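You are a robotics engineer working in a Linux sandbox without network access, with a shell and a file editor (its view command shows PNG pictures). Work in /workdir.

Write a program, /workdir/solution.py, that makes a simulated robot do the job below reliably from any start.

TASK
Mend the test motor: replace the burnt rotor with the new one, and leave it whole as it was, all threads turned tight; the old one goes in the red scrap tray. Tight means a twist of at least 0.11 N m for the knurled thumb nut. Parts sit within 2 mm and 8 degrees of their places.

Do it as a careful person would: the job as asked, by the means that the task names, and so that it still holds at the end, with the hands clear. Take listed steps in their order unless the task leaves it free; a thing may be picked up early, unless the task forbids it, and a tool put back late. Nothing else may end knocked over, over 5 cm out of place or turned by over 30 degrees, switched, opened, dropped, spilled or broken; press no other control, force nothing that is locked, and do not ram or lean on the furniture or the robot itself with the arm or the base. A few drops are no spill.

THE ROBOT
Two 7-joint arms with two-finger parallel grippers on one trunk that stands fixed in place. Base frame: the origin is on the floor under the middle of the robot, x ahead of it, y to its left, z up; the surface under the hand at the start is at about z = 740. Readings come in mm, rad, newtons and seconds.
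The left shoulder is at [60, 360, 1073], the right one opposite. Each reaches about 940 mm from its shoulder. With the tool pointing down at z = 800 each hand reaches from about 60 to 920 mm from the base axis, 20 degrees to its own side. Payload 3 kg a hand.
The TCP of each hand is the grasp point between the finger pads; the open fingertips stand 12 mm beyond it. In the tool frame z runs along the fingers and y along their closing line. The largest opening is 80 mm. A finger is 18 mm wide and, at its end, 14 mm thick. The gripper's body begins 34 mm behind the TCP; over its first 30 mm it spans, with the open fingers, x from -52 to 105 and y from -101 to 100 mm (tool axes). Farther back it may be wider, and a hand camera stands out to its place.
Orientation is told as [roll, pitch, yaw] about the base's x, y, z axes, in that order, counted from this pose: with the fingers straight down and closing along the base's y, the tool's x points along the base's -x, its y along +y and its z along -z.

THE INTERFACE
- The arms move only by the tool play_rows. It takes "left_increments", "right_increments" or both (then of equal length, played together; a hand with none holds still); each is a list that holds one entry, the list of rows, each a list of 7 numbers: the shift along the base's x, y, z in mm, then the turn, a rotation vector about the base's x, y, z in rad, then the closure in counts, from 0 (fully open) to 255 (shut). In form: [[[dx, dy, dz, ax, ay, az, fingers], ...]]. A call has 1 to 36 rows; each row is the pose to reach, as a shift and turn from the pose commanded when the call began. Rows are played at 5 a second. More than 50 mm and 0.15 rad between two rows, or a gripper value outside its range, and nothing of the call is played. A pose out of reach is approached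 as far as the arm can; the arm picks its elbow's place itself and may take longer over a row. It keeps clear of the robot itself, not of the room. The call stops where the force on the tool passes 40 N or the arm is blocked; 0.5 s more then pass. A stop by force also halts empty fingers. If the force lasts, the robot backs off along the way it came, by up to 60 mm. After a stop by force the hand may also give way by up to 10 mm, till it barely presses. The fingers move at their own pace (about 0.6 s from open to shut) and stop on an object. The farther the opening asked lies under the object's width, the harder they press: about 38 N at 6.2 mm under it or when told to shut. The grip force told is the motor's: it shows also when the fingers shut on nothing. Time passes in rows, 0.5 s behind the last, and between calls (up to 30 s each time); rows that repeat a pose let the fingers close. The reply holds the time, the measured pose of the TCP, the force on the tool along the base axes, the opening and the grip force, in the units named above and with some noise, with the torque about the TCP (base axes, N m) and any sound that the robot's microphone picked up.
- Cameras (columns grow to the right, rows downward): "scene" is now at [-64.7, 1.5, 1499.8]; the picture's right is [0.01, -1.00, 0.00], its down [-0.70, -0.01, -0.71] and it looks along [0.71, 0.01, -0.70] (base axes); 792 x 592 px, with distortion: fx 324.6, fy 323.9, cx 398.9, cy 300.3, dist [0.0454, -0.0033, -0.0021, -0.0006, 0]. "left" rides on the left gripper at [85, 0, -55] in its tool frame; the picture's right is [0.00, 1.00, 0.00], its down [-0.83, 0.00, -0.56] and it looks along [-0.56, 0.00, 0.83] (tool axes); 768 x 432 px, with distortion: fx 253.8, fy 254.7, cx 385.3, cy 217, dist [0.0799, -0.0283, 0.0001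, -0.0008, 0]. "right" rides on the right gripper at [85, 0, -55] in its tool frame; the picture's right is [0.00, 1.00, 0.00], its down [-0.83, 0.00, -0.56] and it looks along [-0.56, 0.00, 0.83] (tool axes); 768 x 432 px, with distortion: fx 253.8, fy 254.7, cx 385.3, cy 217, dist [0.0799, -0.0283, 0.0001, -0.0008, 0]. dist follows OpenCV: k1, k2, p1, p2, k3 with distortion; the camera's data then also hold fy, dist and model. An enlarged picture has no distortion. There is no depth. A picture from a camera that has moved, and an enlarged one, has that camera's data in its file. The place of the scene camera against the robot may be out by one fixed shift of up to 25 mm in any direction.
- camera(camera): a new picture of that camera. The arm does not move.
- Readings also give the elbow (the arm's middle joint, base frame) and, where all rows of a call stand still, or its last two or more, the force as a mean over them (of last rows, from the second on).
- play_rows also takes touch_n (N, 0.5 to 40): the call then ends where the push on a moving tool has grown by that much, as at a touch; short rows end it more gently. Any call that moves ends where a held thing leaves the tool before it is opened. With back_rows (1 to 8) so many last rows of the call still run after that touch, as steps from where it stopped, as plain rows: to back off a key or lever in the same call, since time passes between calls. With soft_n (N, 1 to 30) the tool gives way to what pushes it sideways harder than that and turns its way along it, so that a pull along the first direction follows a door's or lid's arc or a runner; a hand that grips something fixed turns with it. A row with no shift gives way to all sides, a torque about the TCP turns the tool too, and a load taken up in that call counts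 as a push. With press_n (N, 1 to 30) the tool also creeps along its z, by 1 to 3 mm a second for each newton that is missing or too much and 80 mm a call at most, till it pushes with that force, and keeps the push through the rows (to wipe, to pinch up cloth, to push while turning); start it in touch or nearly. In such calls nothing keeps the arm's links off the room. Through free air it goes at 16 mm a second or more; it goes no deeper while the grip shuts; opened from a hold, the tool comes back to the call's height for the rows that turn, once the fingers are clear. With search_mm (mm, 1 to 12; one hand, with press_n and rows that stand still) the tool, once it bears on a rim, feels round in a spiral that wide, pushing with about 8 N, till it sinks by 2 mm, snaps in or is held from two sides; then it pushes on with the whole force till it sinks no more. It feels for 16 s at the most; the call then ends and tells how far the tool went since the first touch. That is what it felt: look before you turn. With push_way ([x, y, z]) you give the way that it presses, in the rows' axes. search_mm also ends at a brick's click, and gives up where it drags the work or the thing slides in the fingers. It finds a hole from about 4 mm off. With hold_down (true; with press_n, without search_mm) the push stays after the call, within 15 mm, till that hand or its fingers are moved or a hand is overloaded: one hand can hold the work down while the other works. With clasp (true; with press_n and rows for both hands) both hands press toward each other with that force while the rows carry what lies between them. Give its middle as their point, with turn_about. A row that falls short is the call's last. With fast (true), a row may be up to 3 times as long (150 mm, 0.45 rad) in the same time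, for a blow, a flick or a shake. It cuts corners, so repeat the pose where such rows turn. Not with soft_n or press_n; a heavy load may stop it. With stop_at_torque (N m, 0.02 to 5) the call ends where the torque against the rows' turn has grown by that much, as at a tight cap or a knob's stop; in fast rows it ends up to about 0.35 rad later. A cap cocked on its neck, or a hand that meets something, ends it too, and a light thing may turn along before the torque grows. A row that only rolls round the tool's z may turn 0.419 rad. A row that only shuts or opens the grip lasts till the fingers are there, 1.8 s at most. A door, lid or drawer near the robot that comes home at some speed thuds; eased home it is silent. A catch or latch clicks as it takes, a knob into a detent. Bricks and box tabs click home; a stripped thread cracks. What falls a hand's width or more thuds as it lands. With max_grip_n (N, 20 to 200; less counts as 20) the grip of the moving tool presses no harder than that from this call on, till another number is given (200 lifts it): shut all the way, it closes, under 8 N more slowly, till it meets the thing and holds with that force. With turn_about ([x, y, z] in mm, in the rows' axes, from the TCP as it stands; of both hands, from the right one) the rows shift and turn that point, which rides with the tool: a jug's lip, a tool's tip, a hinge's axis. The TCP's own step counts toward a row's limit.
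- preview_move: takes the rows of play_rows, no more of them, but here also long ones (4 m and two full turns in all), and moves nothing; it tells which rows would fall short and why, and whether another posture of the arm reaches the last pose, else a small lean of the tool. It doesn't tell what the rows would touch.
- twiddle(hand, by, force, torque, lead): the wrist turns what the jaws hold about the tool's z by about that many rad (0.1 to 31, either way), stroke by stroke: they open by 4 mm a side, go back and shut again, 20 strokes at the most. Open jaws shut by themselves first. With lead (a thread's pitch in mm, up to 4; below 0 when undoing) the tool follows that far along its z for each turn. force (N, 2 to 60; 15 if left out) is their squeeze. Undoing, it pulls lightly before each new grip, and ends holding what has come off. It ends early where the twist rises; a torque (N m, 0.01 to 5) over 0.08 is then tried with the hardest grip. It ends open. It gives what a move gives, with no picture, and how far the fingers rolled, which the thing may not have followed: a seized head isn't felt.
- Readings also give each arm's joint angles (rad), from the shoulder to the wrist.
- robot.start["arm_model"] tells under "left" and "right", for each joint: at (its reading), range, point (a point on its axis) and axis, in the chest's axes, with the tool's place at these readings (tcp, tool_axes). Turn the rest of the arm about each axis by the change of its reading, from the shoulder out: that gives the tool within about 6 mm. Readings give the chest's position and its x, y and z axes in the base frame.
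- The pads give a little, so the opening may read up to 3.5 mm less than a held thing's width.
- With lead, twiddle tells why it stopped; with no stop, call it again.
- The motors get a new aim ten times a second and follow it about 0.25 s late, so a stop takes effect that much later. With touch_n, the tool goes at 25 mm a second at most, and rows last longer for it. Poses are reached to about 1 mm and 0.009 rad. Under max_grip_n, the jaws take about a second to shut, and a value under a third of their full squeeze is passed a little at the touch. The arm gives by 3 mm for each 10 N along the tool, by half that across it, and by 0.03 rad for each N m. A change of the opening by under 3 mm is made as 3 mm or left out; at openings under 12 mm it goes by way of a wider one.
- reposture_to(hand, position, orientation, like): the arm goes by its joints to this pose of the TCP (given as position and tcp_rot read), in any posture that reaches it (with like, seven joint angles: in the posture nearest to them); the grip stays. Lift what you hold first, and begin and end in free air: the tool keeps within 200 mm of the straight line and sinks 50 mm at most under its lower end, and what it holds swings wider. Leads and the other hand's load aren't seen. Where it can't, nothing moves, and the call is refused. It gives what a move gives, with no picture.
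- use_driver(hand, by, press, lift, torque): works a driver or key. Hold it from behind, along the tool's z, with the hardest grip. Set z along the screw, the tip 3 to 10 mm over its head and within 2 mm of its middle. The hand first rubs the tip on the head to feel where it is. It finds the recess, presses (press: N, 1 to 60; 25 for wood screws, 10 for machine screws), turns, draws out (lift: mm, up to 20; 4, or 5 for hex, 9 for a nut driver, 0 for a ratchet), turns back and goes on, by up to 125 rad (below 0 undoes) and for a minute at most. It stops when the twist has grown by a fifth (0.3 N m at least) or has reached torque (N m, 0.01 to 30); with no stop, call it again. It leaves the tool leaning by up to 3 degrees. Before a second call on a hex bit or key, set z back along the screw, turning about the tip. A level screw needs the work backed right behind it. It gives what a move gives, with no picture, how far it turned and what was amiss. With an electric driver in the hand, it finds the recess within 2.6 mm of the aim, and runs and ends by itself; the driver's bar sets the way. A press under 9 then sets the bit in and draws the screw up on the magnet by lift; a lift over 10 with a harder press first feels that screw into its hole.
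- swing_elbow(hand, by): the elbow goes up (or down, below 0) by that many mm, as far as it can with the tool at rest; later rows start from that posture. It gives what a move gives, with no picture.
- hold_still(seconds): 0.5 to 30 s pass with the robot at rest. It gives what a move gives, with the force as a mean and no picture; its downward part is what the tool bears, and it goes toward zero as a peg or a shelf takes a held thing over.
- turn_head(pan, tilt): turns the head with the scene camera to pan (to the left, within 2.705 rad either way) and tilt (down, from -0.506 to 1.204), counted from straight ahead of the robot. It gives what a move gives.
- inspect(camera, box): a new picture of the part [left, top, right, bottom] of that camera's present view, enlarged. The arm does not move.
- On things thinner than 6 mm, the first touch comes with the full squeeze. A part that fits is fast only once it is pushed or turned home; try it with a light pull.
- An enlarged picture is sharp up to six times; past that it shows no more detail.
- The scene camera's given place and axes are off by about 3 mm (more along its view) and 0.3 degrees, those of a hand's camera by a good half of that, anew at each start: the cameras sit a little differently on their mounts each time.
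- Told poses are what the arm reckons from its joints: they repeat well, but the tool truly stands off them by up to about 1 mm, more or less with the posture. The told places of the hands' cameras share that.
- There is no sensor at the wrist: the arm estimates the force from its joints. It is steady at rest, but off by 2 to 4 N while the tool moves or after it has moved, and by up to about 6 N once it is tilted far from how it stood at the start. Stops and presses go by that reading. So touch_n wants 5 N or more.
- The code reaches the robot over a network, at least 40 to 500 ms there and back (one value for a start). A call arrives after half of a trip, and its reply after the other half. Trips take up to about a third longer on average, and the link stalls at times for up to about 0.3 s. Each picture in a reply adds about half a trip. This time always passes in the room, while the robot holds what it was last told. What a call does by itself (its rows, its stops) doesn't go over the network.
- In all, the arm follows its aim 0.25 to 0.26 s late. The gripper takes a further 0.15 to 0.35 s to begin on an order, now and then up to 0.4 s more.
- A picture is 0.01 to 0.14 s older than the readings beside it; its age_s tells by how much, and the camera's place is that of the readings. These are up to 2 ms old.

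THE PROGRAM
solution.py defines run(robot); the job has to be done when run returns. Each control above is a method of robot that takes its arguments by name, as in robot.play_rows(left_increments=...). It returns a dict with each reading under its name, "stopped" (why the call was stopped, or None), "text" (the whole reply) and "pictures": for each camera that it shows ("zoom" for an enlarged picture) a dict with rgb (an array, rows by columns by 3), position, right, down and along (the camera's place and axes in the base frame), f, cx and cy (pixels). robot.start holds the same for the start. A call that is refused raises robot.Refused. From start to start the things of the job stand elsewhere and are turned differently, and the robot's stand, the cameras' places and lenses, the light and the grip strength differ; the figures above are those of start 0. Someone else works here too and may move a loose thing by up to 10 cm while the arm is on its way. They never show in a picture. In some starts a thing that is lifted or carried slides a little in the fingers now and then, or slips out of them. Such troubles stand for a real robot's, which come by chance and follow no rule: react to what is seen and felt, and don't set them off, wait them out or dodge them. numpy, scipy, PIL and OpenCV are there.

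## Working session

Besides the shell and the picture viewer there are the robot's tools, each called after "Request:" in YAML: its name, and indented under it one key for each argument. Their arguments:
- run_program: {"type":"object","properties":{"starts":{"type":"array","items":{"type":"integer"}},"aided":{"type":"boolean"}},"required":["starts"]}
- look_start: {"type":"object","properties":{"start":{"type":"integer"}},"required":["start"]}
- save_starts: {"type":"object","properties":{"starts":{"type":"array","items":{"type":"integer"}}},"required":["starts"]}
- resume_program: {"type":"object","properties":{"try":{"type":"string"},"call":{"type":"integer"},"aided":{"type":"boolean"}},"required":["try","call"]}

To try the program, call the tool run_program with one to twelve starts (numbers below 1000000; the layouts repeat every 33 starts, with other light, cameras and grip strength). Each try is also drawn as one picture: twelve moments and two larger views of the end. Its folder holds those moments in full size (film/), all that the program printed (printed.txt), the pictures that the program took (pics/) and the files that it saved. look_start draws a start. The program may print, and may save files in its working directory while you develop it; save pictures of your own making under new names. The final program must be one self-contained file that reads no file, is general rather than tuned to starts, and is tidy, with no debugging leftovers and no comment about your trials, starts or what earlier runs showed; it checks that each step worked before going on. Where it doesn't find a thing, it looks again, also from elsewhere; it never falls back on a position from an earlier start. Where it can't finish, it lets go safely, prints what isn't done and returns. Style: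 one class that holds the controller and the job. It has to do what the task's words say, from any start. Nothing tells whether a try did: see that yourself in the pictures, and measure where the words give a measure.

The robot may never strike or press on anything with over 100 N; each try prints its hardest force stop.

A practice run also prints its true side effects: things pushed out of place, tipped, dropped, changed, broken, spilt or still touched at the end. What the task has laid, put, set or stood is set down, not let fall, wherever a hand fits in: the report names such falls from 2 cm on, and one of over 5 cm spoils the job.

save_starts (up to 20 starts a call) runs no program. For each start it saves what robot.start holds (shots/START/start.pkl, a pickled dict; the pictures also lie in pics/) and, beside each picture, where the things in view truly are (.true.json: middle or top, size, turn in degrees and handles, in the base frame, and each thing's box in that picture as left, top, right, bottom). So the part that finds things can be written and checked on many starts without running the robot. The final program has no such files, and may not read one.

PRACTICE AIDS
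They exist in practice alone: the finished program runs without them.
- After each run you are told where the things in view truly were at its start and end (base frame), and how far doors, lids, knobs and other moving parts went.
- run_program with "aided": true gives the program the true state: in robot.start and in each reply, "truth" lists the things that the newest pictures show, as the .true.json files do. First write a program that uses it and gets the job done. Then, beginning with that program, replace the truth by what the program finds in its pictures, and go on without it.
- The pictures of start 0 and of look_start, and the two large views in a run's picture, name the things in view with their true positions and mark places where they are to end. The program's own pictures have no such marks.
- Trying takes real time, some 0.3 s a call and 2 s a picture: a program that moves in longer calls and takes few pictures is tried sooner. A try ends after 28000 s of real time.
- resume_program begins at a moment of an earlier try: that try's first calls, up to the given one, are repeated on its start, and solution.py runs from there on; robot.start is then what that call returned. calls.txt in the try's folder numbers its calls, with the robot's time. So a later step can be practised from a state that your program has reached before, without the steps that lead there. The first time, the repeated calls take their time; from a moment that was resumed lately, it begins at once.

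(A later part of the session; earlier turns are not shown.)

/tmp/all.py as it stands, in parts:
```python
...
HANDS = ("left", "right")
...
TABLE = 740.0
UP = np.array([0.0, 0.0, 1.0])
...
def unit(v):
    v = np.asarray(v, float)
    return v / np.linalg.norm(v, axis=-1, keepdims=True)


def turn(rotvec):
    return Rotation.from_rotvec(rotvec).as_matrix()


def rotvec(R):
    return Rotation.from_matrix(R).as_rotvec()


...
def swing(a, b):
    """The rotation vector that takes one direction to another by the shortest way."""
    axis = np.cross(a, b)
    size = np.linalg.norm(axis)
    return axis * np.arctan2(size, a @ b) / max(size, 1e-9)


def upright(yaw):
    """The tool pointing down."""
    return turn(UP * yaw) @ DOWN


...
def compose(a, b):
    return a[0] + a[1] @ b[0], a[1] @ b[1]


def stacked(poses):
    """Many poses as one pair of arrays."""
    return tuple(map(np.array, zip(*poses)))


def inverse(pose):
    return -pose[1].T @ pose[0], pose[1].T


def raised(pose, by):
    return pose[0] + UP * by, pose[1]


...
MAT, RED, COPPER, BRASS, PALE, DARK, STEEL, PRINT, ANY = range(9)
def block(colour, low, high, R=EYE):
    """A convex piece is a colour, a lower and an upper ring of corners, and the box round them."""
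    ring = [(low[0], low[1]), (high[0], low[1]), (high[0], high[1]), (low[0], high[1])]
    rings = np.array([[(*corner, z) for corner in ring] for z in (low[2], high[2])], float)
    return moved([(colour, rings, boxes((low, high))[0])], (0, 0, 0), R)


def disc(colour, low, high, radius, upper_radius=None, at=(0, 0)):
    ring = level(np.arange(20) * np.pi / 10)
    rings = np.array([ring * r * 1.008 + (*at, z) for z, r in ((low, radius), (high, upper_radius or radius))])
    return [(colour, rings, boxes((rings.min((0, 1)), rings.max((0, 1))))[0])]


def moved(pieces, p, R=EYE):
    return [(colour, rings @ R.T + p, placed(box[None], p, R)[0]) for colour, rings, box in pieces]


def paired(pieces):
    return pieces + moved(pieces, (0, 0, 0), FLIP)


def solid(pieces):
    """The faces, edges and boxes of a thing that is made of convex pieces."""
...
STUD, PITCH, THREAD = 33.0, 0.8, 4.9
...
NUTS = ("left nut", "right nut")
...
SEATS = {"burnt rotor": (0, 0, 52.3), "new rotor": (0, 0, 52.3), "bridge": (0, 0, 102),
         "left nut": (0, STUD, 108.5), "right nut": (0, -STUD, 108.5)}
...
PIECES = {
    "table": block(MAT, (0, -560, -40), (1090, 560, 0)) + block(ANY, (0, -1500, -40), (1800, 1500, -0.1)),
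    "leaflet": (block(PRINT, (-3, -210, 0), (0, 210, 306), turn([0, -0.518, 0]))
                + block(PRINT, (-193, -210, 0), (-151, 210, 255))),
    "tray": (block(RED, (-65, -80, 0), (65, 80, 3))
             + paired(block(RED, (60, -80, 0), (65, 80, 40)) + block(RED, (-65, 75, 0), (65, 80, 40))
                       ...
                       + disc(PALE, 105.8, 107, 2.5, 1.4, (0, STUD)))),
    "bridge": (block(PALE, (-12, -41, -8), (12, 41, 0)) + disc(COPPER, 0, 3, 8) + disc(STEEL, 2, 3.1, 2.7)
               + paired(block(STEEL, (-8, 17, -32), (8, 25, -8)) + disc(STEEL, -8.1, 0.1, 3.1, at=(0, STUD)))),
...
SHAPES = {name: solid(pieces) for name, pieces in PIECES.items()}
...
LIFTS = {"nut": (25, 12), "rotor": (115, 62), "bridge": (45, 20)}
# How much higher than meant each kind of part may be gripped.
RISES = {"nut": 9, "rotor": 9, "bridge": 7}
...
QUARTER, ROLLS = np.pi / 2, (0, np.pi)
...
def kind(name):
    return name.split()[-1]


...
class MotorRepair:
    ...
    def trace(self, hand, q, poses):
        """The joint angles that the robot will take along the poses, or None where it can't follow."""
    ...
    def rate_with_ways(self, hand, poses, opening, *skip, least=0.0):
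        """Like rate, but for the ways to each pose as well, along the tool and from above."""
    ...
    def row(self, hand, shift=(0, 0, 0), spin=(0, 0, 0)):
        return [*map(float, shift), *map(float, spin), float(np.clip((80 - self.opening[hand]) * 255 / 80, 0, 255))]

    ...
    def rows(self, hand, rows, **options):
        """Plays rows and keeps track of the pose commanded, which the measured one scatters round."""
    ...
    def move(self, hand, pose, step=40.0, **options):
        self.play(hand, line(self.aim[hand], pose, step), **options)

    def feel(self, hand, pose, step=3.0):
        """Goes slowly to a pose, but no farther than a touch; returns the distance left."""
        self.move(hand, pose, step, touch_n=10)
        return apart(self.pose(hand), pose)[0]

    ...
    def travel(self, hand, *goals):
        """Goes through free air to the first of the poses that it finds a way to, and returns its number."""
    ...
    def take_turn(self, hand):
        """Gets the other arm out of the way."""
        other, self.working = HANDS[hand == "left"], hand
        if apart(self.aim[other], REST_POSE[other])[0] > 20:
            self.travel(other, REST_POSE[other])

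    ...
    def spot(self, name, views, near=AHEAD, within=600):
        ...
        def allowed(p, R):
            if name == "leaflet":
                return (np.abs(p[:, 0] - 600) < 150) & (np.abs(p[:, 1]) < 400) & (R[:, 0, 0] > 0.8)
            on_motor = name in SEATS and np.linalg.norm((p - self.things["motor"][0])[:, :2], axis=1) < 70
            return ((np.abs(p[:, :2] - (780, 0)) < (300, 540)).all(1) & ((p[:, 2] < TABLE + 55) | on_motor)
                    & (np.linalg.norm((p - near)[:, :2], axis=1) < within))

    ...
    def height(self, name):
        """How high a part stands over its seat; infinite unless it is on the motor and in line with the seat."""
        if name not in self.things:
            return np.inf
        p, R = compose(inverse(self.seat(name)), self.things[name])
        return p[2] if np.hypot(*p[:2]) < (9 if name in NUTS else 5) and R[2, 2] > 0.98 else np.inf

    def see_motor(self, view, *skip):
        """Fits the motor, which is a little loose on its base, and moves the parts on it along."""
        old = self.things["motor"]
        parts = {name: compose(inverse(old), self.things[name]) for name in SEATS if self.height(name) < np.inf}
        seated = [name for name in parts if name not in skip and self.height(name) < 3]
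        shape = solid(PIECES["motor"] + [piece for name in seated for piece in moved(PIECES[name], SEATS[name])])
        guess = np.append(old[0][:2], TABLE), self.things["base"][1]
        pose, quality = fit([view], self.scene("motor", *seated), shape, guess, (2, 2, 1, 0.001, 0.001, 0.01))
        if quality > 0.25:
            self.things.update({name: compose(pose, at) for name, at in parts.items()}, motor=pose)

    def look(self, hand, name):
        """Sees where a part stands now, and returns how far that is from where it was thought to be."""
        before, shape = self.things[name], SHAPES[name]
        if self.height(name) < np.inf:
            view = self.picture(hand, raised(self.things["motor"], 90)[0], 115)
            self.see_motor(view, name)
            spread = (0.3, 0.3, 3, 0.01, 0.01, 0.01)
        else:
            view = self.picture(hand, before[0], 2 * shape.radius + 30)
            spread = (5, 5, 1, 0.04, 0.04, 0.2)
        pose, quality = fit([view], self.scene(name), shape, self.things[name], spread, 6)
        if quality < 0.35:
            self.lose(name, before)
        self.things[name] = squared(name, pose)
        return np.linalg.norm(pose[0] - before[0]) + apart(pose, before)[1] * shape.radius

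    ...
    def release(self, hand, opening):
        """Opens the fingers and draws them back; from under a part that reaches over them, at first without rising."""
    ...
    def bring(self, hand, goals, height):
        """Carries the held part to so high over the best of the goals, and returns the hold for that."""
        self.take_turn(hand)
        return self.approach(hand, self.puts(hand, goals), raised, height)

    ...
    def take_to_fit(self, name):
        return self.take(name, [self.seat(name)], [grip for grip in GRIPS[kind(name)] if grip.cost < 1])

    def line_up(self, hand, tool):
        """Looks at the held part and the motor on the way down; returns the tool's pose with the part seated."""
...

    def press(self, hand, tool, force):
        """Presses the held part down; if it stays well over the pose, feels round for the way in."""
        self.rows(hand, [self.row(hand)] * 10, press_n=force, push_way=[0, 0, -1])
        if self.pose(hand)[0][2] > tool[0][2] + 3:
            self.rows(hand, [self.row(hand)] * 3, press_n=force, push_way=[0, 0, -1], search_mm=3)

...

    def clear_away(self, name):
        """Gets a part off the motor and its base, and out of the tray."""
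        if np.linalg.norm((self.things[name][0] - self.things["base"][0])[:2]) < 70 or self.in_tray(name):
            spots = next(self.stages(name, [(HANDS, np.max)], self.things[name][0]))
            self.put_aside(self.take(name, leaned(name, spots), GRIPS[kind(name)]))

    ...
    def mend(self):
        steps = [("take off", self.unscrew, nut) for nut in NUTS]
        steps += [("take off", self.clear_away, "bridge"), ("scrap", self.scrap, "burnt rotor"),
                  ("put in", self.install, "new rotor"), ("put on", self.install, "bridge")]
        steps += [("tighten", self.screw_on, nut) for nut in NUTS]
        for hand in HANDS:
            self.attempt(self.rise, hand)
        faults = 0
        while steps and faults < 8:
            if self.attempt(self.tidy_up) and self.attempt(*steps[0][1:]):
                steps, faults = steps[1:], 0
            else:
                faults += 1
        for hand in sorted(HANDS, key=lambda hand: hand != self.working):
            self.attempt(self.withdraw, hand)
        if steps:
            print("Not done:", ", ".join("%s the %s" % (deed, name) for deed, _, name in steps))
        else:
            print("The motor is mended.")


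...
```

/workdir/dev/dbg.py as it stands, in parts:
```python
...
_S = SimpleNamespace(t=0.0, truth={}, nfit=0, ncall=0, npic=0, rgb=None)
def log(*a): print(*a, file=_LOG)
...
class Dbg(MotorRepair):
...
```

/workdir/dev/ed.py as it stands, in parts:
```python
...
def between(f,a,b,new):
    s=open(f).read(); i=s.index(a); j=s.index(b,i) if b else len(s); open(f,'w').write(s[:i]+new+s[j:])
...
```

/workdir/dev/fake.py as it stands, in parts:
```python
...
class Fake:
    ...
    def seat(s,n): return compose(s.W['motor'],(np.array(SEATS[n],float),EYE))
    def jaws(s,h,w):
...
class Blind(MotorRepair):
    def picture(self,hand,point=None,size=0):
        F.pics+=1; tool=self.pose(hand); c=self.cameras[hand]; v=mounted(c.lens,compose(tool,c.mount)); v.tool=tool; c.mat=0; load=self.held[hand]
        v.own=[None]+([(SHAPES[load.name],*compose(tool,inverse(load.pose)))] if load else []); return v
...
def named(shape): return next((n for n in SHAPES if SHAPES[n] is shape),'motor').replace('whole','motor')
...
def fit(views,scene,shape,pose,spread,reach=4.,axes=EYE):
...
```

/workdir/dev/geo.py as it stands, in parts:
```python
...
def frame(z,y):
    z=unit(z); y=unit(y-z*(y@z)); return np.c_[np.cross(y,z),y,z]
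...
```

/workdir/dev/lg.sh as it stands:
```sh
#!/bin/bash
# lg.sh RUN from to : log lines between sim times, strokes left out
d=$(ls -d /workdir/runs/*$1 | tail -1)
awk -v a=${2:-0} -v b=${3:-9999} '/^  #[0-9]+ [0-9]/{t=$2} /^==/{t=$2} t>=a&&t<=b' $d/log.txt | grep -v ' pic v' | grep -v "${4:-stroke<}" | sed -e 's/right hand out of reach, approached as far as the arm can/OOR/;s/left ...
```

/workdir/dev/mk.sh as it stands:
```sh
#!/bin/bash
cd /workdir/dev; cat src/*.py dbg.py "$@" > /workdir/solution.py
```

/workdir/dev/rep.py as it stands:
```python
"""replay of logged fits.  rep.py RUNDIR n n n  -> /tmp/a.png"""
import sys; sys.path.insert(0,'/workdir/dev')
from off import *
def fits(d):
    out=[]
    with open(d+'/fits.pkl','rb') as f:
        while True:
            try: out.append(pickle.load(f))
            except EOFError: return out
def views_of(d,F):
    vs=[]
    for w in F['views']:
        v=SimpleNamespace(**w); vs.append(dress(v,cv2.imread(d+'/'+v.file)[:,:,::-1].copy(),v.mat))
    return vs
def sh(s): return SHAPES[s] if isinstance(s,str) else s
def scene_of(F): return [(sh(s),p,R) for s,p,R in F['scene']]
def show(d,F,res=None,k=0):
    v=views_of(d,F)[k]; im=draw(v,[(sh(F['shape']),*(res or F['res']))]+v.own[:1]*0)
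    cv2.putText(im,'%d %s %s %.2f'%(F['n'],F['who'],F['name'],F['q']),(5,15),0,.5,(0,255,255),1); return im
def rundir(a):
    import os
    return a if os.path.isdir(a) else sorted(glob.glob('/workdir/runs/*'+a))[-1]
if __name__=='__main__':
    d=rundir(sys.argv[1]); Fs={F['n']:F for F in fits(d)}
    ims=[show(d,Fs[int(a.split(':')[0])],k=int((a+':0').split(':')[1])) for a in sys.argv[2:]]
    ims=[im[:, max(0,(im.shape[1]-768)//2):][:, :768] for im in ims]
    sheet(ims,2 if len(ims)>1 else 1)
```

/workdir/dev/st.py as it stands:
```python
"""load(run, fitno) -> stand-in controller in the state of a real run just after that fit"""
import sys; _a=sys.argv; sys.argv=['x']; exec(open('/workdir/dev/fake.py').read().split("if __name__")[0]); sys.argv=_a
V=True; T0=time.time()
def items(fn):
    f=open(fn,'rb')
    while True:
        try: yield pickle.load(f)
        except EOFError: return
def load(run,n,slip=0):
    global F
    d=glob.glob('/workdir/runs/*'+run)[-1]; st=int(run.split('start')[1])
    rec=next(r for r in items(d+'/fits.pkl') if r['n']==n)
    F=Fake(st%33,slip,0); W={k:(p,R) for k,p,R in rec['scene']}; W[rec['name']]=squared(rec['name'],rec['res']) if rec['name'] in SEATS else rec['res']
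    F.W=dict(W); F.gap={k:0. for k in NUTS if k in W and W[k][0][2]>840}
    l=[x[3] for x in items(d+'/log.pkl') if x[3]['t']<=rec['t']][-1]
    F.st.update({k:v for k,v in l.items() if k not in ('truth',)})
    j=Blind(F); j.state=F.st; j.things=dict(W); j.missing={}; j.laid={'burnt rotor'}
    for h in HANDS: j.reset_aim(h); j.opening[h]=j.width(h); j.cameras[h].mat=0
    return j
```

```bash
cd /workdir/dev; grep -n '"base"\|'"'base'" src/*.py fake.py dbg.py st.py sv.py mkres.py | cut -c1-200; cat ed.py; cat mkres.py; wc -l fake.py; cat fake.py | cut -c1-220
```

```text
src/b_parts.py:109:    "base": (block(PALE, (-47.5, -61, 0), (47.5, 61, 8))
src/b_parts.py:123:PIECES["whole"] = PIECES["base"] + PIECES["motor"] + [
src/d_look.py:152:                self.things["base"] = self.things["motor"] = p, turn(swing(R[:, 2], UP)) @ R
src/d_look.py:179:        guess = np.append(old[0][:2], TABLE), self.things["base"][1]
src/e_handle.py:331:        if np.linalg.norm((self.things[name][0] - self.things["base"][0])[:2]) < 70 or self.in_tray(name):
fake.py:14:    p,R=pr('leaflet'); W['leaflet']=(p+R@[96,0,0],R); W['tray']=pr('red scrap tray'); W['base']=W['motor']=pr('motor frame')
fake.py:96:                if n and name not in('motor','base','table','tray','bridge','new rotor','burnt rotor'): tips=np.concatenate([tips,placed(SHAPES[n].boxes,*s.hold[h][1])])
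fake.py:132:    p=F.W[n][0]+UP*3; sc=[(SHAPES[k],*v) for k,v in F.W.items() if k!=n and n in SEATS and k!='table' and not(k in('motor','base','bridge') and np.linalg.norm((p-F.W['motor'][0])[:2])<40)]
sv.py:18:        if name=='whole': j.things['base']=(p,R)
def sub(f,a,b,cnt=1):
    s=open(f).read(); assert a in s,(f,a); open(f,'w').write(s.replace(a,b,cnt))
def between(f,a,b,new):
    s=open(f).read(); i=s.index(a); j=s.index(b,i) if b else len(s); open(f,'w').write(s[:i]+new+s[j:])
A,P,S,C,D,E=('/workdir/dev/src/'+n+'.py' for n in ('a_head','b_parts','b_sight','c_motion','d_look','e_handle'))
"""mkres.py RUN fitno 'python code using j' : solution.py that goes on from that moment; prints the call to resume at"""
exec(open('/workdir/dev/st.py').read())
import base64,subprocess
run,n,code=_a[1],int(_a[2]),_a[3]
d=glob.glob('/workdir/runs/*'+run)[-1]; j=load(run,n); recs=[r for r in items(d+'/fits.pkl')]
rec=next(r for r in recs if r['n']==n)
cams={}
import json
for h in HANDS:
    c=j.cameras[h]; v=[w for r in recs for w in r['views'] if w['hand']==h]
    full=next(w for w in v if len(w['dist'])>2 and w['size'][0]==768 and abs(w['dist'][0])>0)
    lens={k:full[k] for k in('place','axes','focal','middle','dist','size')}
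    w=v[-1]; mount=compose(inverse(w['tool']),(w['place'],w['axes'].T))
    cams[h]=dict(lens=lens,told=c.told,mount=mount,mat=w['mat'])
call=[x for x in items(d+'/log.pkl') if x[3]['t']<=rec['t']][-1]
S=dict(things=j.things,cams=cams,arms=j.arms,opening=j.opening)
def plain(x):
    if isinstance(x,np.ndarray): return ('A',x.tolist())
    if isinstance(x,dict): return {k:plain(v) for k,v in x.items()}
    if isinstance(x,(tuple,list)): return [plain(v) for v in x]
    return x.item() if isinstance(x,np.generic) else x
open('/tmp/res.py','w').write('''
def _un(x):
    if isinstance(x,tuple): return np.array(x[1])
    if isinstance(x,dict): return {k:_un(v) for k,v in x.items()}
    return tuple(_un(v) for v in x) if isinstance(x,list) else x
_ST=_un(%r)
class Res(Dbg):
    def arm_model(self,h): return _ST['arms'][h]
    def camera_model(self,h): c=dict(_ST['cams'][h]); c['lens']=SimpleNamespace(**c['lens']); return SimpleNamespace(**c)
def run(robot):
    j=Res(_Rob(robot)); j.things=dict(_ST['things']); j.missing={}; j.opening=dict(_ST['opening']); j.laid={'burnt rotor'}
    def step(f,*a):
        for _ in range(6):
            if j.attempt(j.tidy_up) and j.attempt(f,*a): return print('done',f.__name__,*a)
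    %s
'''%(plain(S),code))
subprocess.run(['./mk.sh','/tmp/res.py']); print('resume',d.split('/')[-1],'call',call[0])
152 fake.py
"""kinematic stand-in with ideal sight, to catch logic errors before a run.  fake.py [-s slip_prob] starts..."""
import sys,os,glob,pickle,time,numpy as np
sys.path.insert(0,'/workdir/dev'); import viz
src=''.join(open(f).read() for f in sorted(glob.glob('/workdir/dev/src/*.py')))
exec(compile(src,'/tmp/all.py','exec')); open('/tmp/all.py','w').write(src)
np.set_printoptions(precision=1,suppress=True,linewidth=200)
def layout(s):
    T=viz.truth(s)
    for f in ('sl','sr'):
        fn=f'/workdir/runs/014_start{s}/{f}'
        if os.path.exists(fn+'.pkl'): T.update({t['name']:t for t in viz.load(fn)['truth'] if 'centre' in t})
    W={'table':(UP*740,EYE)}
    def pr(n): t=T[n]; return np.array([*t['centre'][:2],740.]),turn(UP*np.radians(t['yaw']-90))
    p,R=pr('leaflet'); W['leaflet']=(p+R@[96,0,0],R); W['tray']=pr('red scrap tray'); W['base']=W['motor']=pr('motor frame')
    W['holder']=pr('rotor holder') if 'rotor holder' in T else (np.array([950,-400,740.]),EYE)
    for n in SEATS: W[n]=compose(W['motor'],(np.array(SEATS[n],float),EYE))
    t=T['new rotor']; ax=level(np.radians(t['yaw']+90)); ax[2]=np.sin(np.radians(t['tilt']-90)); ax=unit(ax)*(1 if s%33 in (0,9,20,31,32) else -1)*FLIPS
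    W['new rotor']=squared('new rotor',(np.array(t['centre'])-ax*6+UP*.3,np.column_stack([UP,np.cross(ax,UP),ax])))
    return W
FLIPS=1
class Loose(MotorRepair):
    def joint_room(self,hand,q):
        low,high=self.arms[hand]['range'].T
        return np.minimum(np.minimum(q-low,high-q).min(-1),np.minimum(q[...,3]-.45,q[...,5]-.1))
class Fake:
    class Refused(Exception): pass
    def __init__(s,start,slip,seed):
        s.start=viz.start(start); s.st={k:v for k,v in s.start.items() if k not in('pictures','arm_model')}; s.st['text']=''; s.st['stopped']=None
        s.m=Loose(s); s.m.state=s.st; s.W=layout(start); s.hold={}; s.slip=slip; s.rng=np.random.default_rng(seed); s.worst=(99,''); s.pics=0; s.gap={n:0. for n in NUTS}; s.slips=0; s.grip=GRIPS['nut'][0]
    def out(s,stopped=None): s.st['stopped']=stopped; return dict(s.st)
    def setp(s,h,p,R,q):
        s.st[h+'_position']=list(map(float,np.round(p,1))); s.st[h+'_tcp_rot']=list(map(float,np.round(Rotation.from_matrix(R@DOWN).as_euler('xyz'),3))); s.st[h+'_joint angles']=list(map(float,np.round(q,3)))
        if h in s.hold and s.hold[h][0] not in s.gap: s.W[s.hold[h][0]]=compose((p,R),s.hold[h][1])
    def seat(s,n): return compose(s.W['motor'],(np.array(SEATS[n],float),EYE))
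    def jaws(s,h,w):
        tool=s.m.pose(h)
        if h in s.hold:
            n,_,width=s.hold[h]
            if w>width: del s.hold[h]; s.drop(n) if not any(v[0]==n for v in s.hold.values()) else 0
            else: w=width
        elif w<s.st[h+'_gripper_width']:
            pad=placed(boxes(((-9,-s.st[h+'_gripper_width']/2,-8),(9,s.st[h+'_gripper_width']/2,12))),*tool)
            for n in SEATS if w<1 else ():
                p,R=s.W[n]
                if box_gap(placed(SHAPES[n].boxes,p,R),pad).min()<-1:
                    g=s.grip
                    if np.linalg.norm(g.pose[0])+14<np.linalg.norm(tool[0]-p): continue
                    if kind(n)=='rotor': y=tool[1][:,1]; Q=turn(swing(R[:,2],unit(R[:,2]-y*(y@R[:,2])) if g.width<40 else y*np.sign(y@R[:,2]))); R=Q@R; p=tool[0]+Q@(p-tool[0])
                    s.hold[h]=(n,compose(inverse(tool),(p,R)),g.width-1); w=g.width-1
        s.st[h+'_gripper_width']=round(w,1)
    def drop(s,n,wild=False):
        if n in s.gap: return
        p,R=s.W[n]; a=s.seat(n)
        if np.linalg.norm((p-a[0])[:2])<3 and abs(R[2,2])>.99 and p[2]-a[0][2]<20:
            if n in NUTS: s.gap[n]=THREAD; s.W[n]=raised(a,THREAD)
            else: s.W[n]=(a[0],R)
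            return
        rests=[r for r,_ in RESTS[kind(n)]]
        if wild:
            r=rests[s.rng.integers(len(rests))]
            for _ in range(200):
                R=turn(UP*s.rng.uniform(0,6.3))@r; q=np.append(p[:2]+s.rng.normal(0,45,2),740+foot(SHAPES[n],r))
                if 610<q[0]<900 and box_gap(placed(SHAPES[n].boxes,q,R),np.concatenate([placed(SHAPES[k].boxes,*v) for k,v in s.W.items() if k not in(n,'table')])).min()>3: break
            s.W[n]=(q,R); print('   ** slipped',n,q,R[2]); return
        ups=[S@r[2] for r in rests for S in SAME[kind(n)]]; u=max(ups,key=lambda u:u@R[2]); R=turn(swing(R@u,UP))@R
        fl=743 if (abs(compose(inverse(s.W['tray']),(p,R))[0][:2])<(60,75)).all() else 740
        fall=p[2]-fl-foot(SHAPES[n],R)
        if fall>12: print('   !! fall',n,fall)
        s.W[n]=(np.append(p[:2],fl+foot(SHAPES[n],R)),R)
    def play_rows(s,left_increments=None,right_increments=None,**k):
        for h,rows in(('left',left_increments),('right',right_increments)):
            if not rows: continue
            rows=np.array(rows[0]); assert len(rows)<=36
            p,R=s.m.pose(h); poses=[(p+r[:3],turn(r[3:6])@R) for r in rows]
            if 'press_n' in k and h in s.hold and not rows[-1,3:6].any():
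                n=s.hold[h][0]; poses=[raised((p,R),s.seat(n)[0][2]+THREAD*(n in NUTS)-s.W[n][0][2])]
                if n in NUTS: s.gap[n]=THREAD; s.W[n]=raised(s.seat(n),THREAD)
            for a,b in zip([(p,R)]+poses,poses):
                v=rotvec(b[1]@a[1].T); roll=np.linalg.norm(np.cross(v,a[1][:,2]))<5e-3
                assert np.linalg.norm(a[0]-b[0])<=50 and np.linalg.norm(v)<=(0.419 if roll else 0.15),(a,b)
            if np.linalg.norm(rows[0,:6])<1e-9: s.jaws(h,80-rows[0,6]*80/255)
            fine=[x for a,b in zip([(p,R)]+poses,poses) for x in line(a,b,step=8)]
            q=s.m.trace(h,s.m.joints(h),fine)
            if q is None: print('   !! cannot follow',h,poses[-1][0],'q',np.round(s.m.joints(h),2).tolist()); return s.out('out of reach')
            w=80-rows[-1,6]*80/255; n=s.hold[h][0] if h in s.hold else None
            P,RR=map(np.array,zip(*fine)); wd=s.st[h+'_gripper_width'] if n else min(w,s.st[h+'_gripper_width'])
            if 'touch_n' in k and not n and abs(rows[-1,2])<1 and np.linalg.norm(rows[-1,:2])>2:
                for name in SEATS:
                    for pp in P:
                        while box_gap(placed(hand_boxes(wd),pp,R),placed(SHAPES[name].boxes,*s.W[name])).min()<0: s.W[name]=(s.W[name][0]+unit(rows[-1,:3]*[1,1,0]),s.W[name][1])
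                if V: print('  sweep',h,P[0],P[-1])
            for name,v in s.W.items():
                if name==n or name in SEATS and np.linalg.norm(v[0]-P[-1])<12 or 'rotor' in name and np.linalg.norm(v[0]-P,axis=1).min()<45 and not n: continue
                ar=placed(SHAPES[name].boxes,*v)
                tips=hand_boxes(wd)
                if n and name not in('motor','base','table','tray','bridge','new rotor','burnt rotor'): tips=np.concatenate([tips,placed(SHAPES[n].boxes,*s.hold[h][1])])
                g=min(s.m.tool_gap(tips,P,RR,ar).min(),s.m.arm_gap(h,q,ar).min())
                if g<s.worst[0] and name!='table' or g<-.5: s.worst=(float(round(g,1)),name,float(s.st['t']))
                if g<-1: print('   !! touch',h,name,round(g,1),poses[-1][0],'holding',n)
            s.st[h+'_wrist_torque']=[0,0,0]
            if n in s.gap and abs(rows[-1,5])>.5 and rows[-1,6]>250:
                s.gap[n]-=-rows[-1,5]*PITCH/6.283; assert -.4<s.gap[n]<THREAD+.01,s.gap
                if s.gap[n]<0: s.gap[n]=0; s.st[h+'_wrist_torque']=[0,0,.2]
                s.W[n]=raised(s.seat(n),s.gap[n])
            s.setp(h,*poses[-1],q[-1]); s.jaws(h,w); s.st['t']=round(s.st['t']+.2*len(rows)+.7,1)
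            if n and n not in s.gap and np.linalg.norm(poses[-1][0]-p)>60 and s.rng.random()<s.slip:
                del s.hold[h]; s.st[h+'_gripper_width']=0; s.drop(n,True); s.slips+=1; return s.out('left the tool')
        return s.out()
    def swing_elbow(s,hand,by):
        p,R=s.m.pose(hand); q,room=s.m.postures(hand,p[None],R[None])
        if room[0]>0: s.setp(hand,p,R,q[0])
        s.st['t']+=1; return s.out()
    def reposture_to(s,hand,position,orientation,like):
        print('   reposture',hand); s.setp(hand,np.array(position),DOWN,np.array(like)); return s.out()
    def twiddle(s,hand,by,**k):
        s.jaws(hand,0); n=s.hold[hand][0]; p,R=s.m.pose(hand)
        if by<0:
            s.st['t']+=(THREAD-s.gap.pop(n))/PITCH*6.28*4; s.hold[hand]=(n,inverse(GRIPS['nut'][0].pose),17); s.setp(hand,p+UP*5,R,s.m.joints(hand)); return s.out('it has come off its thread and is still held')
        s.st['t']+=s.gap[n]/PITCH*6.28*4; s.gap[n]=0; s.W[n]=s.seat(n); s.jaws(hand,27); return s.out('the twist at the wrist rose to the torque asked for')
class Blind(MotorRepair):
    def picture(self,hand,point=None,size=0):
        F.pics+=1; tool=self.pose(hand); c=self.cameras[hand]; v=mounted(c.lens,compose(tool,c.mount)); v.tool=tool; c.mat=0; load=self.held[hand]
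        v.own=[None]+([(SHAPES[load.name],*compose(tool,inverse(load.pose)))] if load else []); return v
    def pick(self,hand,name,grip):
        if V: print('  pick',hand,name,'cost',round(grip.cost,1),self.things[name][0],self.things[name][1][:,2],'mark',[round(float(h.mark),1) for h in self.picks(hand,name,grip)[:1]],'t',round(F.st['t']),round(time.time
        F.grip=grip; r=super().pick(hand,name,grip); F.grip=GRIPS['nut'][0]; return r
    def set_down(self,hand,rests):
        n=self.held[hand].name; super().set_down(hand,rests)
        if V: print('  set',hand,n,self.things[n][0],'t',round(F.st['t']),round(time.time()-T0))
def named(shape): return next((n for n in SHAPES if SHAPES[n] is shape),'motor').replace('whole','motor')
def visible(views,n):
    p=F.W[n][0]+UP*3; sc=[(SHAPES[k],*v) for k,v in F.W.items() if k!=n and n in SEATS and k!='table' and not(k in('motor','base','bridge') and np.linalg.norm((p-F.W['motor'][0])[:2])<40)]
    return any(inside(v,*project(v,p)) and cast(v.place,(p-v.place)[None],sc)[0][0]>.9 for v in views)
def fit(views,scene,shape,pose,spread,reach=4.,axes=EYE):
    if shape.radius<60 and not any(shape is x for x in SHAPES.values()): return pose,0
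    n=named(shape); p,R=F.W[n]
    if n in SEATS:
        z=R[:,2]
        R=turn(swing(pose[1][:,2],z))@pose[1] if n!='bridge' else max((R,R@FLIP),key=lambda r:np.trace(r.T@pose[1]))
    if np.linalg.norm(p-pose[0])>10 or np.linalg.norm(rotvec(R@pose[1].T))>.3 or n in SEATS and R[:,2]@F.W[n][1][:,2]<.9: return pose,0
    if n!='motor' and not visible(views,n): print('   !! hidden',n); return pose,0
    return (p+F.rng.normal(0,.25,3),R),.6
def search(views,scene,shape,*a): n=named(shape); return [F.W[n]] if visible(views,n) else []
if __name__=='__main__':
    a=sys.argv[1:]; slip=0; V='-v' in a; a=[x for x in a if x!='-v']; seed=0
    if '-s' in a: i=a.index('-s'); slip=float(a[i+1]); del a[i:i+2]
    if '-f' in a: a.remove('-f'); FLIPS=-1
    if '-r' in a: i=a.index('-r'); seed=int(a[i+1]); del a[i:i+2]
    for st in map(int,a or range(33)):
        F=Fake(st,slip,st+100*seed); T0=time.time(); print('== start',st); Blind(F).mend()
        ok=all(np.linalg.norm(F.W[n][0]-F.seat(n)[0])<1 for n in SEATS if n!='burnt rotor')
        print('   ',st,'OK' if ok else 'FAILED','sim',round(F.st['t']),'cpu',round(time.time()-T0),'pics',F.pics,'slips',F.slips,'worst',F.worst,flush=True)
```

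```bash
cd /workdir/dev; cat > /tmp/e.py <<'E'
import sys; sys.path.insert(0,'/workdir/dev'); from ed import *
between(P,'    "base": (block','    "bridge": (block','''    "frame": (block(PALE, (-47.5, -61, 0), (47.5, 61, 8))
              + paired(block(BRASS, (16, -48, 8), (22, 48, 16)) + block(BRASS, (-22, 42, 8), (22, 48, 16)))
              + block(PALE, (-14, -41, 8), (14, 41, 16)) + block(STEEL, (-10, -28, 16), (10, 28, 32))
              + paired(disc(STEEL, 16, 99, 2.4, at=(0, STUD)) + disc(PALE, 99, 105.8, 2.5, at=(0, STUD))
                       + disc(PALE, 105.8, 107, 2.5, 1.4, (0, STUD)))),
    "stator": (disc(DARK, 32, 70, 24.8) + disc(DARK, 69, 70.1, 16)
               + paired(moved(disc(COPPER, -10.5, 10.5, 3.3), (20.5, 0, 75.5), turn([np.pi / 2, 0, 0])))),
''')
sub(P,'''PIECES["whole"] = PIECES["base"] + PIECES["motor"] + [
    piece for name in ("bridge", *NUTS) for piece in moved(PIECES[name], SEATS[name])]
''','''PIECES["motor"] = PIECES["frame"] + PIECES["stator"]
PIECES["whole"] = PIECES["motor"] + [piece for name in ("bridge", *NUTS) for piece in moved(PIECES[name], SEATS[name])]
''')
sub(D,'self.things["base"] = self.things["motor"] = p,','self.things["motor"] = p,')
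sub(E,'self.things["base"][0]','self.things["motor"][0]')
between(D,'    def see_motor','    def look(self','''    def see_motor(self, view, *skip):
        """Fits the motor anew, as each hand sees it a little elsewhere, and moves the parts on it along.
        Its ends have edges that are easily mistaken for each other, so trials start to both sides as well."""
        p, R = old = self.things["motor"]
        parts = {name: compose(inverse(old), self.things[name]) for name in SEATS if self.height(name) < np.inf}
        seated = [name for name in parts if name not in skip and self.height(name) < 3]
        shape = solid(PIECES["motor"] + [piece for name in seated for piece in moved(PIECES[name], SEATS[name])])
        scene, p = self.scene("motor", *seated), np.append(p[:2], TABLE)
        trials = [fit([view], scene, shape, (p + R[:, 1] * shift, R), (2, 2, 1, 0.001, 0.001, 0.01))
                  for shift in (0, 3, -3)]
        (p, R), quality = max(trials, key=lambda trial: trial[1] + 0.04 * (trial is trials[0]))
        if quality > 0.25:
            pose = p, turn(swing(R[:, 2], UP)) @ R
            self.things.update({name: compose(pose, at) for name, at in parts.items()}, motor=pose)

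''')
E
python3 /tmp/e.py; sed -i "s/W\['base'\]=W\['motor'\]=/W['motor']=/" fake.py
cat > sy.py <<'E'
from rep import *
def items(fn):
    f=open(fn,'rb')
    while True:
        try: yield pickle.load(f)
        except EOFError: return
COILS=solid(PIECES['stator'][2:]); BODY=solid(PIECES['frame']+PIECES['stator'][:2])
out=[]
for pat in sys.argv[1:]:
  for d in sorted(glob.glob('/workdir/runs/'+pat)):
    Fs=fits(d); LG=list(items(d+'/log.pkl'))
    c=[i for i,F in enumerate(Fs) if F['who']=='look' and F['name']=='bridge' and Fs[i-1]['who']=='see_motor' and F['q']>.35]
    if len(c)<2: continue
    F=Fs[c[-1]]; M=Fs[c[-1]-1]; v=views_of(d,F)
    l=[x[3] for x in LG if x[3]['t']<=F['t']][-1]; T={t['name']:t for t in l['truth']}
    sc=[(sh(s),p,R) for s,p,R in F['scene'] if s not in('base','motor')]+[(SHAPES['bridge'],*F['res'])]
    p,R=M['res']; g=np.append(p[:2],740),R
    seated=moved(PIECES['bridge'],SEATS['bridge'])
    (p,R),q=max((fit(v,sc[:-1],solid(PIECES['motor']+seated),(g[0]+R[:,1]*s,R),(2,2,1,.001,.001,.01)) for s in(0,3,-3)),key=lambda r:r[1])
    res=[]
    for shape,rest in((SHAPES['stator'],SHAPES['frame']),(COILS,BODY)):
        tr=[fit(v,sc+[(rest,p,R)],shape,(p,turn(UP*y)@R),(1,1,.3,.001,.001,.15)) for y in(0,.2,-.2,.4,-.4,.6,-.6)]
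        b=max(tr,key=lambda r:r[1]); res.append('%5.1f q%.2f'%(np.degrees(rotvec(b[0][1]@R.T)[2]),b[1]))
    print(d[-12:],'true %4.0f'%(T['field stator']['yaw']-90),'motor yaw %.1f'%np.degrees(rotvec(R)[2]),res)
E
OMP_NUM_THREADS=1 python3 sy.py '028*' '031*' '033*'
```

```text
/028_start13 true   -1 motor yaw 0.4 [' -2.2 q0.73', ' -1.3 q0.64']
/028_start18 true    0 motor yaw 0.4 [' -0.7 q0.79', '  0.1 q0.73']
/028_start22 true    0 motor yaw 0.1 ['  0.3 q0.68', '  0.4 q0.62']
/028_start24 true    1 motor yaw -0.9 ['  0.6 q0.73', '  1.5 q0.64']
/028_start27 true    0 motor yaw -0.2 ['  0.2 q0.70', '  0.7 q0.64']
/028_start28 true    0 motor yaw 0.2 [' -0.0 q0.73', '  0.3 q0.65']
/028_start42 true    0 motor yaw -0.8 [' -1.4 q0.71', '  0.6 q0.59']
/028_start46 true    0 motor yaw 0.3 [' -0.2 q0.81', ' -0.1 q0.79']
/028_start55 true    0 motor yaw 0.0 ['  0.4 q0.75', ' -0.1 q0.69']
/028_start57 true    0 motor yaw 0.4 [' -0.6 q0.71', '  0.1 q0.65']
031_start100 true    0 motor yaw 0.3 [' -0.6 q0.74', '  0.9 q0.73']
031_start101 true    1 motor yaw 0.1 ['  0.7 q0.69', '  0.0 q0.64']
031_start102 true    0 motor yaw -0.1 ['  1.7 q0.76', '  1.5 q0.72']
031_start103 true    0 motor yaw 0.1 ['  2.0 q0.68', '  0.9 q0.67']
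031_start104 true    0 motor yaw -0.2 ['  0.5 q0.74', ' -0.1 q0.72']
031_start105 true    0 motor yaw -0.0 ['  0.7 q0.76', '  0.6 q0.78']
031_start106 true   -1 motor yaw -0.3 ['  0.4 q0.75', ' -0.3 q0.73']
031_start107 true    0 motor yaw -0.0 [' -0.0 q0.75', '  0.8 q0.70']
031_start108 true   -2 motor yaw -0.8 [' -1.1 q0.70', '  0.1 q0.66']
031_start109 true    0 motor yaw -0.0 [' -0.8 q0.80', ' -0.1 q0.78']
031_start110 true    0 motor yaw -0.1 [' -1.7 q0.77', ' -0.2 q0.70']
031_start111 true    0 motor yaw -0.0 ['  2.1 q0.73', '  0.9 q0.69']
033_start112 true   -3 motor yaw 0.3 [' -3.5 q0.74', ' -2.8 q0.61']
033_start113 true    1 motor yaw -0.2 ['  0.9 q0.76', '  0.8 q0.75']
033_start115 true    4 motor yaw 0.1 ['  3.9 q0.68', '  3.5 q0.61']
033_start116 true   11 motor yaw 0.4 [' 12.5 q0.67', '  9.3 q0.58']
033_start117 true    2 motor yaw -0.1 ['  1.0 q0.80', '  1.8 q0.77']
033_start118 true    0 motor yaw 0.2 ['  0.2 q0.71', ' -0.9 q0.62']
033_start119 true    4 motor yaw 0.9 ['  3.6 q0.74', '  3.7 q0.68']
033_start120 true    0 motor yaw 0.2 ['  1.8 q0.76', ' -0.8 q0.70']
033_start123 true    0 motor yaw -0.4 ['  1.0 q0.72', '  0.2 q0.67']
```

```bash
cd /workdir/dev; cat > /tmp/e.py <<'E'
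import sys; sys.path.insert(0,'/workdir/dev'); from ed import *
sub(P,'''# How much higher than meant''','''# The height at which a part that misses its way in stands on a rim, and the shifts with which it is tried again.
RIMS = {"rotor": 33, "bridge": 13}
NUDGES = ((0, 0), (1.5, 0), (-1.5, 0), (0, 1.5), (0, -1.5))
# How much higher than meant''')
between(E,'    def press(self','    def clear_away','''    def enter(self, hand, tool):
        """Lowers the held part slowly past the rim of its seat, and returns the tool's pose with the part seated.
        A part that stands on the rim is lifted off it, since sliding it would drag the stator along."""
        name = self.held[hand].name
        rim = RIMS[kind(name)]
        for nudge in NUDGES:
            tool = p, R = self.line_up(hand, tool)
            aim = p + nudge @ unit(R.T[:2] * (1, 1, 0)), R
            if self.feel(hand, raised(aim, rim + 3)) < 3 and self.feel(hand, raised(aim, rim - 7), 1.0) < 3:
                return aim
            self.move(hand, raised(self.aim[hand], 8))
        self.move(hand, raised(tool, LIFTS[kind(name)][0]), 12.0)
        raise RuntimeError("the %s does not go in" % name)

    def press(self, hand, tool, force):
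        """Presses the held part down; if it sinks no more and stays well over the pose, feels round for the way in."""
        for _ in range(4):
            before = self.pose(hand)[0][2]
            self.rows(hand, [self.row(hand)] * 10, press_n=force, push_way=[0, 0, -1])
            if self.pose(hand)[0][2] < tool[0][2] + 3:
                return
            if self.pose(hand)[0][2] > before - 1:
                break
        self.rows(hand, [self.row(hand)] * 3, press_n=force, push_way=[0, 0, -1], search_mm=3)

    def install(self, name):
        """Puts the rotor or the bridge in its seat."""
        if self.height(name) > 1.5:
            hand = self.take_to_fit(name)
            load = self.held[hand]
            tool = self.enter(hand, self.bring(hand, [self.seat(name)], LIFTS[kind(name)][0]).tool)
            if name == "bridge" or self.feel(hand, raised(tool, 3)) > 3:
                self.press(hand, raised(tool, 1), 8)
            self.things[name] = self.seat(name)
            self.release(hand, load.width + 12)
            self.look(hand, name)
        if self.height(name) > 1.5:
            raise RuntimeError("the %s has not gone home" % name)

    def skew(self, hand, name):
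        """Sees by what angle the stator stands turned on the frame."""
        view = self.picture(hand, raised(self.things["motor"], 90)[0], 115)
        self.see_motor(view)
        p, R = self.things["motor"]
        scene = self.scene("motor") + [(SHAPES["frame"], p, R)]
        trials = [fit([view], scene, SHAPES[name], (p, turn(UP * yaw) @ R), (1, 1, 0.3, 0.001, 0.001, 0.15))
                  for yaw in np.arange(-3, 4) * 0.2]
        return rotvec(max(trials, key=lambda trial: trial[1])[0][1] @ R.T)[2]

    def straighten(self, name):
        """Turns the stator, which is loose on the frame, back if it has been dragged round."""
        height, opening = 76.5, 62
        tools = [compose(self.things["motor"], (UP * height, upright(yaw))) for yaw in (QUARTER, -QUARTER)]
        hand = max(HANDS, key=lambda hand: (self.rate_with_ways(hand, stacked(tools), opening)[0].max() > 0,
                                            hand == self.working))
        self.take_turn(hand)
        self.opening[hand] = opening
        tools.sort(key=lambda tool: -np.trace(tool[1].T @ self.aim[hand][1]))
        R = tools[self.travel(hand, *[raised(tool, 75) for tool in tools])][1]
        skew = self.skew(hand, name)
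        for _ in range(3):
            if abs(skew) < 0.075:
                return
            p = raised(self.things["motor"], height)[0]
            turned = p, turn(UP * skew) @ R
            self.move(hand, raised(turned, 45))
            if self.feel(hand, turned, 5.0) < 3:
                self.jaws(hand, 0)
                self.move(hand, (p, R))
            self.release(hand, opening)
            self.move(hand, raised((p, R), 75))
            skew = self.skew(hand, name)
        if abs(skew) > 0.14:
            raise RuntimeError("the %s stands turned" % name)

''')
sub(E,'''("put in", self.install, "new rotor"), ("put on", self.install, "bridge")]''','''("put in", self.install, "new rotor"), ("put on", self.install, "bridge"),
                  ("straighten", self.straighten, "stator")]''')
sub('/workdir/dev/fake.py',"""    n=named(shape); p,R=F.W[n]""","""    n=named(shape).replace('stator','motor'); p,R=F.W[n]""")
E
python3 /tmp/e.py; (OMP_NUM_THREADS=1 python3 fake.py $(seq 0 2 32) > /tmp/f0.txt 2>&1 & OMP_NUM_THREADS=1 python3 fake.py $(seq 1 2 31) > /tmp/f1.txt 2>&1; wait); cat /tmp/f0.txt /tmp/f1.txt | grep -v '== start\|mended' | cut -c1-150
```

```text
    0 OK sim 588 cpu 11 pics 40 slips 0 worst (0.4, 'left nut', 406.7)
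   !! touch right holder -1.4 [ 757.4 -126.8  761.2] holding new rotor
    2 OK sim 584 cpu 10 pics 40 slips 0 worst (-1.4, 'holder', 240.8)
    4 OK sim 586 cpu 10 pics 40 slips 0 worst (-0.0, 'left nut', 442.7)
    6 OK sim 623 cpu 12 pics 40 slips 0 worst (-0.0, 'right nut', 510.4)
    8 OK sim 608 cpu 13 pics 40 slips 0 worst (0.2, 'right nut', 559.8)
    10 OK sim 612 cpu 11 pics 40 slips 0 worst (0.4, 'right nut', 497.9)
    12 OK sim 567 cpu 9 pics 37 slips 0 worst (0.0, 'left nut', 385.8)
    14 OK sim 613 cpu 13 pics 40 slips 0 worst (0.1, 'right nut', 500.2)
    16 OK sim 626 cpu 11 pics 40 slips 0 worst (0.1, 'motor', 305.7)
    18 OK sim 621 cpu 9 pics 40 slips 0 worst (-0.0, 'right nut', 508.3)
   !! touch left tray -1.1 [755.9  56.5 754.6] holding None
   !! touch left tray -14.1 [755.9  56.5 754.6] holding new rotor
   !! touch left tray -10.4 [755.9  56.5 784.6] holding new rotor
   !! touch left tray -1.0 [689.9 330.  784.1] holding new rotor
    20 OK sim 618 cpu 47 pics 43 slips 0 worst (-1.0, 'tray', 274.9)
    22 OK sim 608 cpu 13 pics 40 slips 0 worst (0.2, 'motor', 304.1)
    24 OK sim 622 cpu 11 pics 40 slips 0 worst (0.3, 'left nut', 443.9)
    26 OK sim 590 cpu 9 pics 40 slips 0 worst (-0.0, 'left nut', 20.2)
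    28 OK sim 567 cpu 8 pics 37 slips 0 worst (0.4, 'left nut', 385.5)
   !! touch right holder -3.3 [ 689.4 -127.7  756.4] holding new rotor
    30 OK sim 588 cpu 12 pics 40 slips 0 worst (-3.3, 'holder', 247.9)
   !! touch left leaflet -3.0 [677.5  93.9 763.3] holding new rotor
   !! touch left leaflet -5.6 [677.5  93.9 793.3] holding new rotor
    32 OK sim 684 cpu 43 pics 46 slips 0 worst (-5.6, 'leaflet', 322.7)
    1 OK sim 602 cpu 10 pics 40 slips 0 worst (0.3, 'right nut', 109.0)
    3 OK sim 614 cpu 16 pics 40 slips 0 worst (-0.1, 'right nut', 499.5)
    5 OK sim 598 cpu 13 pics 40 slips 0 worst (0.2, 'right nut', 571.9)
    7 OK sim 606 cpu 10 pics 40 slips 0 worst (0.4, 'right nut', 492.5)
    9 OK sim 578 cpu 13 pics 40 slips 0 worst (0.2, 'left nut', 397.0)
    11 OK sim 593 cpu 12 pics 40 slips 0 worst (0.5, 'left nut', 450.2)
    13 OK sim 589 cpu 12 pics 40 slips 0 worst (0.3, 'right nut', 538.4)
    15 OK sim 610 cpu 11 pics 40 slips 0 worst (0.3, 'right nut', 562.7)
    17 OK sim 589 cpu 12 pics 40 slips 0 worst (0.5, 'left nut', 408.1)
    19 OK sim 616 cpu 14 pics 40 slips 0 worst (0.0, 'right nut', 503.2)
    21 OK sim 583 cpu 10 pics 40 slips 0 worst (0.2, 'right nut', 531.9)
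    23 OK sim 586 cpu 9 pics 40 slips 0 worst (0.3, 'left nut', 395.8)
    25 OK sim 572 cpu 9 pics 37 slips 0 worst (0.4, 'left nut', 21.0)
    27 OK sim 585 cpu 9 pics 40 slips 0 worst (0.0, 'left nut', 403.8)
    29 OK sim 588 cpu 9 pics 40 slips 0 worst (0.2, 'left nut', 406.9)
    31 OK sim 604 cpu 12 pics 40 slips 0 worst (0.1, 'right nut', 555.7)
```

```bash
cd /workdir/dev; sed -i "s/W={k:(p,R) for k,p,R in rec\['scene'\]}/W={k:(p,R) for k,p,R in rec['scene'] if k!='base'}/" st.py; cat >> dbg.py <<'E'
def _skew(self, hand, name):
    a = MotorRepair.skew(self, hand, name); log('  skew %.1f' % np.degrees(a), 'true', [t['yaw'] for t in _S.truth if 'stator' in t['name']]); return a
Dbg.skew = _skew
E
python3 mkres.py 033_start116 120 "step(j.straighten,'stator')"
```

```text
resume 033_start116 call 183
```

Request:
resume_program:
  try: "033_start116"
  call: 183
  aided: true

```text
start 116: the program ran to its end; ended at 457 s after 10 calls; force stops 0; side effects: none; picture: runs/034_start116/film.png
truly, at the start (base frame, mm): motor frame middle [720.0, -120.0, 798.0], turned 90.0 degrees; field stator middle [720.0, -120.0, 793.0], turned 90.0 degrees; new rotor middle [817.0, -57.0, 754.0], turned 51.0 degrees; bearing bridge middle [720.0, -120.0, 827.0], turned 90.0 degrees; knurled thumb nut middle [720.0, -153.0, 848.0], turned 90.0 degrees; knurled thumb nut middle [720.0, -87.0, 848.0], turned 90.0 degrees; burnt rotor middle [720.0, -120.0, 798.0], turned 90.0 degrees; red scrap tray top [720.0, 105.0, 743.0], turned 90.0 degrees; leaflet middle [494.0, -199.0, 873.0], turned 83.0 degrees; red scrap tray middle [720.0, 105.0, 760.0], turned 90.0 degrees; rotor holder middle [720.0, -300.0, 748.0], turned 90.0 degrees
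truly, at the end (base frame, mm): motor frame middle [720.0, -120.0, 798.0], turned 90.0 degrees; field stator middle [721.0, -119.0, 793.0], turned 89.0 degrees; new rotor middle [720.0, -120.0, 798.0], turned 102.0 degrees; bearing bridge middle [721.0, -120.0, 827.0], turned 89.0 degrees; knurled thumb nut middle [810.0, -300.0, 746.0], turned -65.0 degrees; knurled thumb nut middle [810.0, -240.0, 746.0], turned -68.0 degrees; burnt rotor middle [718.0, 103.0, 758.0], turned 31.0 degrees; red scrap tray top [720.0, 105.0, 743.0], turned 90.0 degrees; rotor holder middle [720.0, -300.0, 748.0], turned 90.0 degrees; leaflet middle [494.0, -199.0, 873.0], turned 83.0 degrees; red scrap tray middle [720.0, 105.0, 760.0], turned 90.0 degrees
done straighten stator
```

```bash
cd /workdir/dev; W=170 ./lg.sh 034_start116 0 9999 | grep -v 'fit[0-9]' ; ./mk.sh; cp -r src bak/src_035
```

```text
== 0.0 straighten stator cpu 1
 #1 443.4 travel<straighten r 3 [721.2,-116.8,891.5] [0.0,0.0,1.573] F [0.2,-0.1,-0.3] w 61.7 0.1 -0.101 -1.265 
 skew 11.9 true [101.0]
 #3 445.9 straighten<step r 2 [720.3,-119.3,861.9] [0.002,0.002,1.789] F [0.7,0.0,0.5] w 61.7 0.0 -0.056 -1.466 
 #4 448.6 feel<straighten r 10 [720.9,-119.3,817.1] [0.0,0.002,1.787] F [-0.4,-0.3,1.5] w 61.7 0.0 -0.047 -1.463 
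 #5 450.5 jaws<straighten r 1 [720.8,-119.4,817.0] [0.0,0.002,1.787] F [-0.4,-0.4,1.6] w 49.1 50.1 -0.047 -1.463 
 #6 451.7 straighten<step r 2 [721.5,-119.9,817.0] [0.0,0.001,1.573] F [-0.7,-1.9,1.4] w 49.1 49.9 -0.084 -1.269 
 #7 453.5 jaws<release r 1 [721.2,-119.6,816.5] [0.0,0.001,1.571] F [-0.4,0.2,0.8] w 62.3 0.1 -0.084 -1.267 
 #8 455.1 release<straighten r 4 [720.8,-119.8,866.4] [0.0,0.001,1.571] F [0.0,-1.1,-0.2] w 62.3 0.1 -0.11 -1.274 
 #9 456.2 straighten<step r 1 [721.3,-119.2,892.0] [0.0,0.001,1.571] F [-1.0,-0.7,0.2] w 62.3 0.2 -0.11 -1.269 
 skew -1.9 true [89.0]
```

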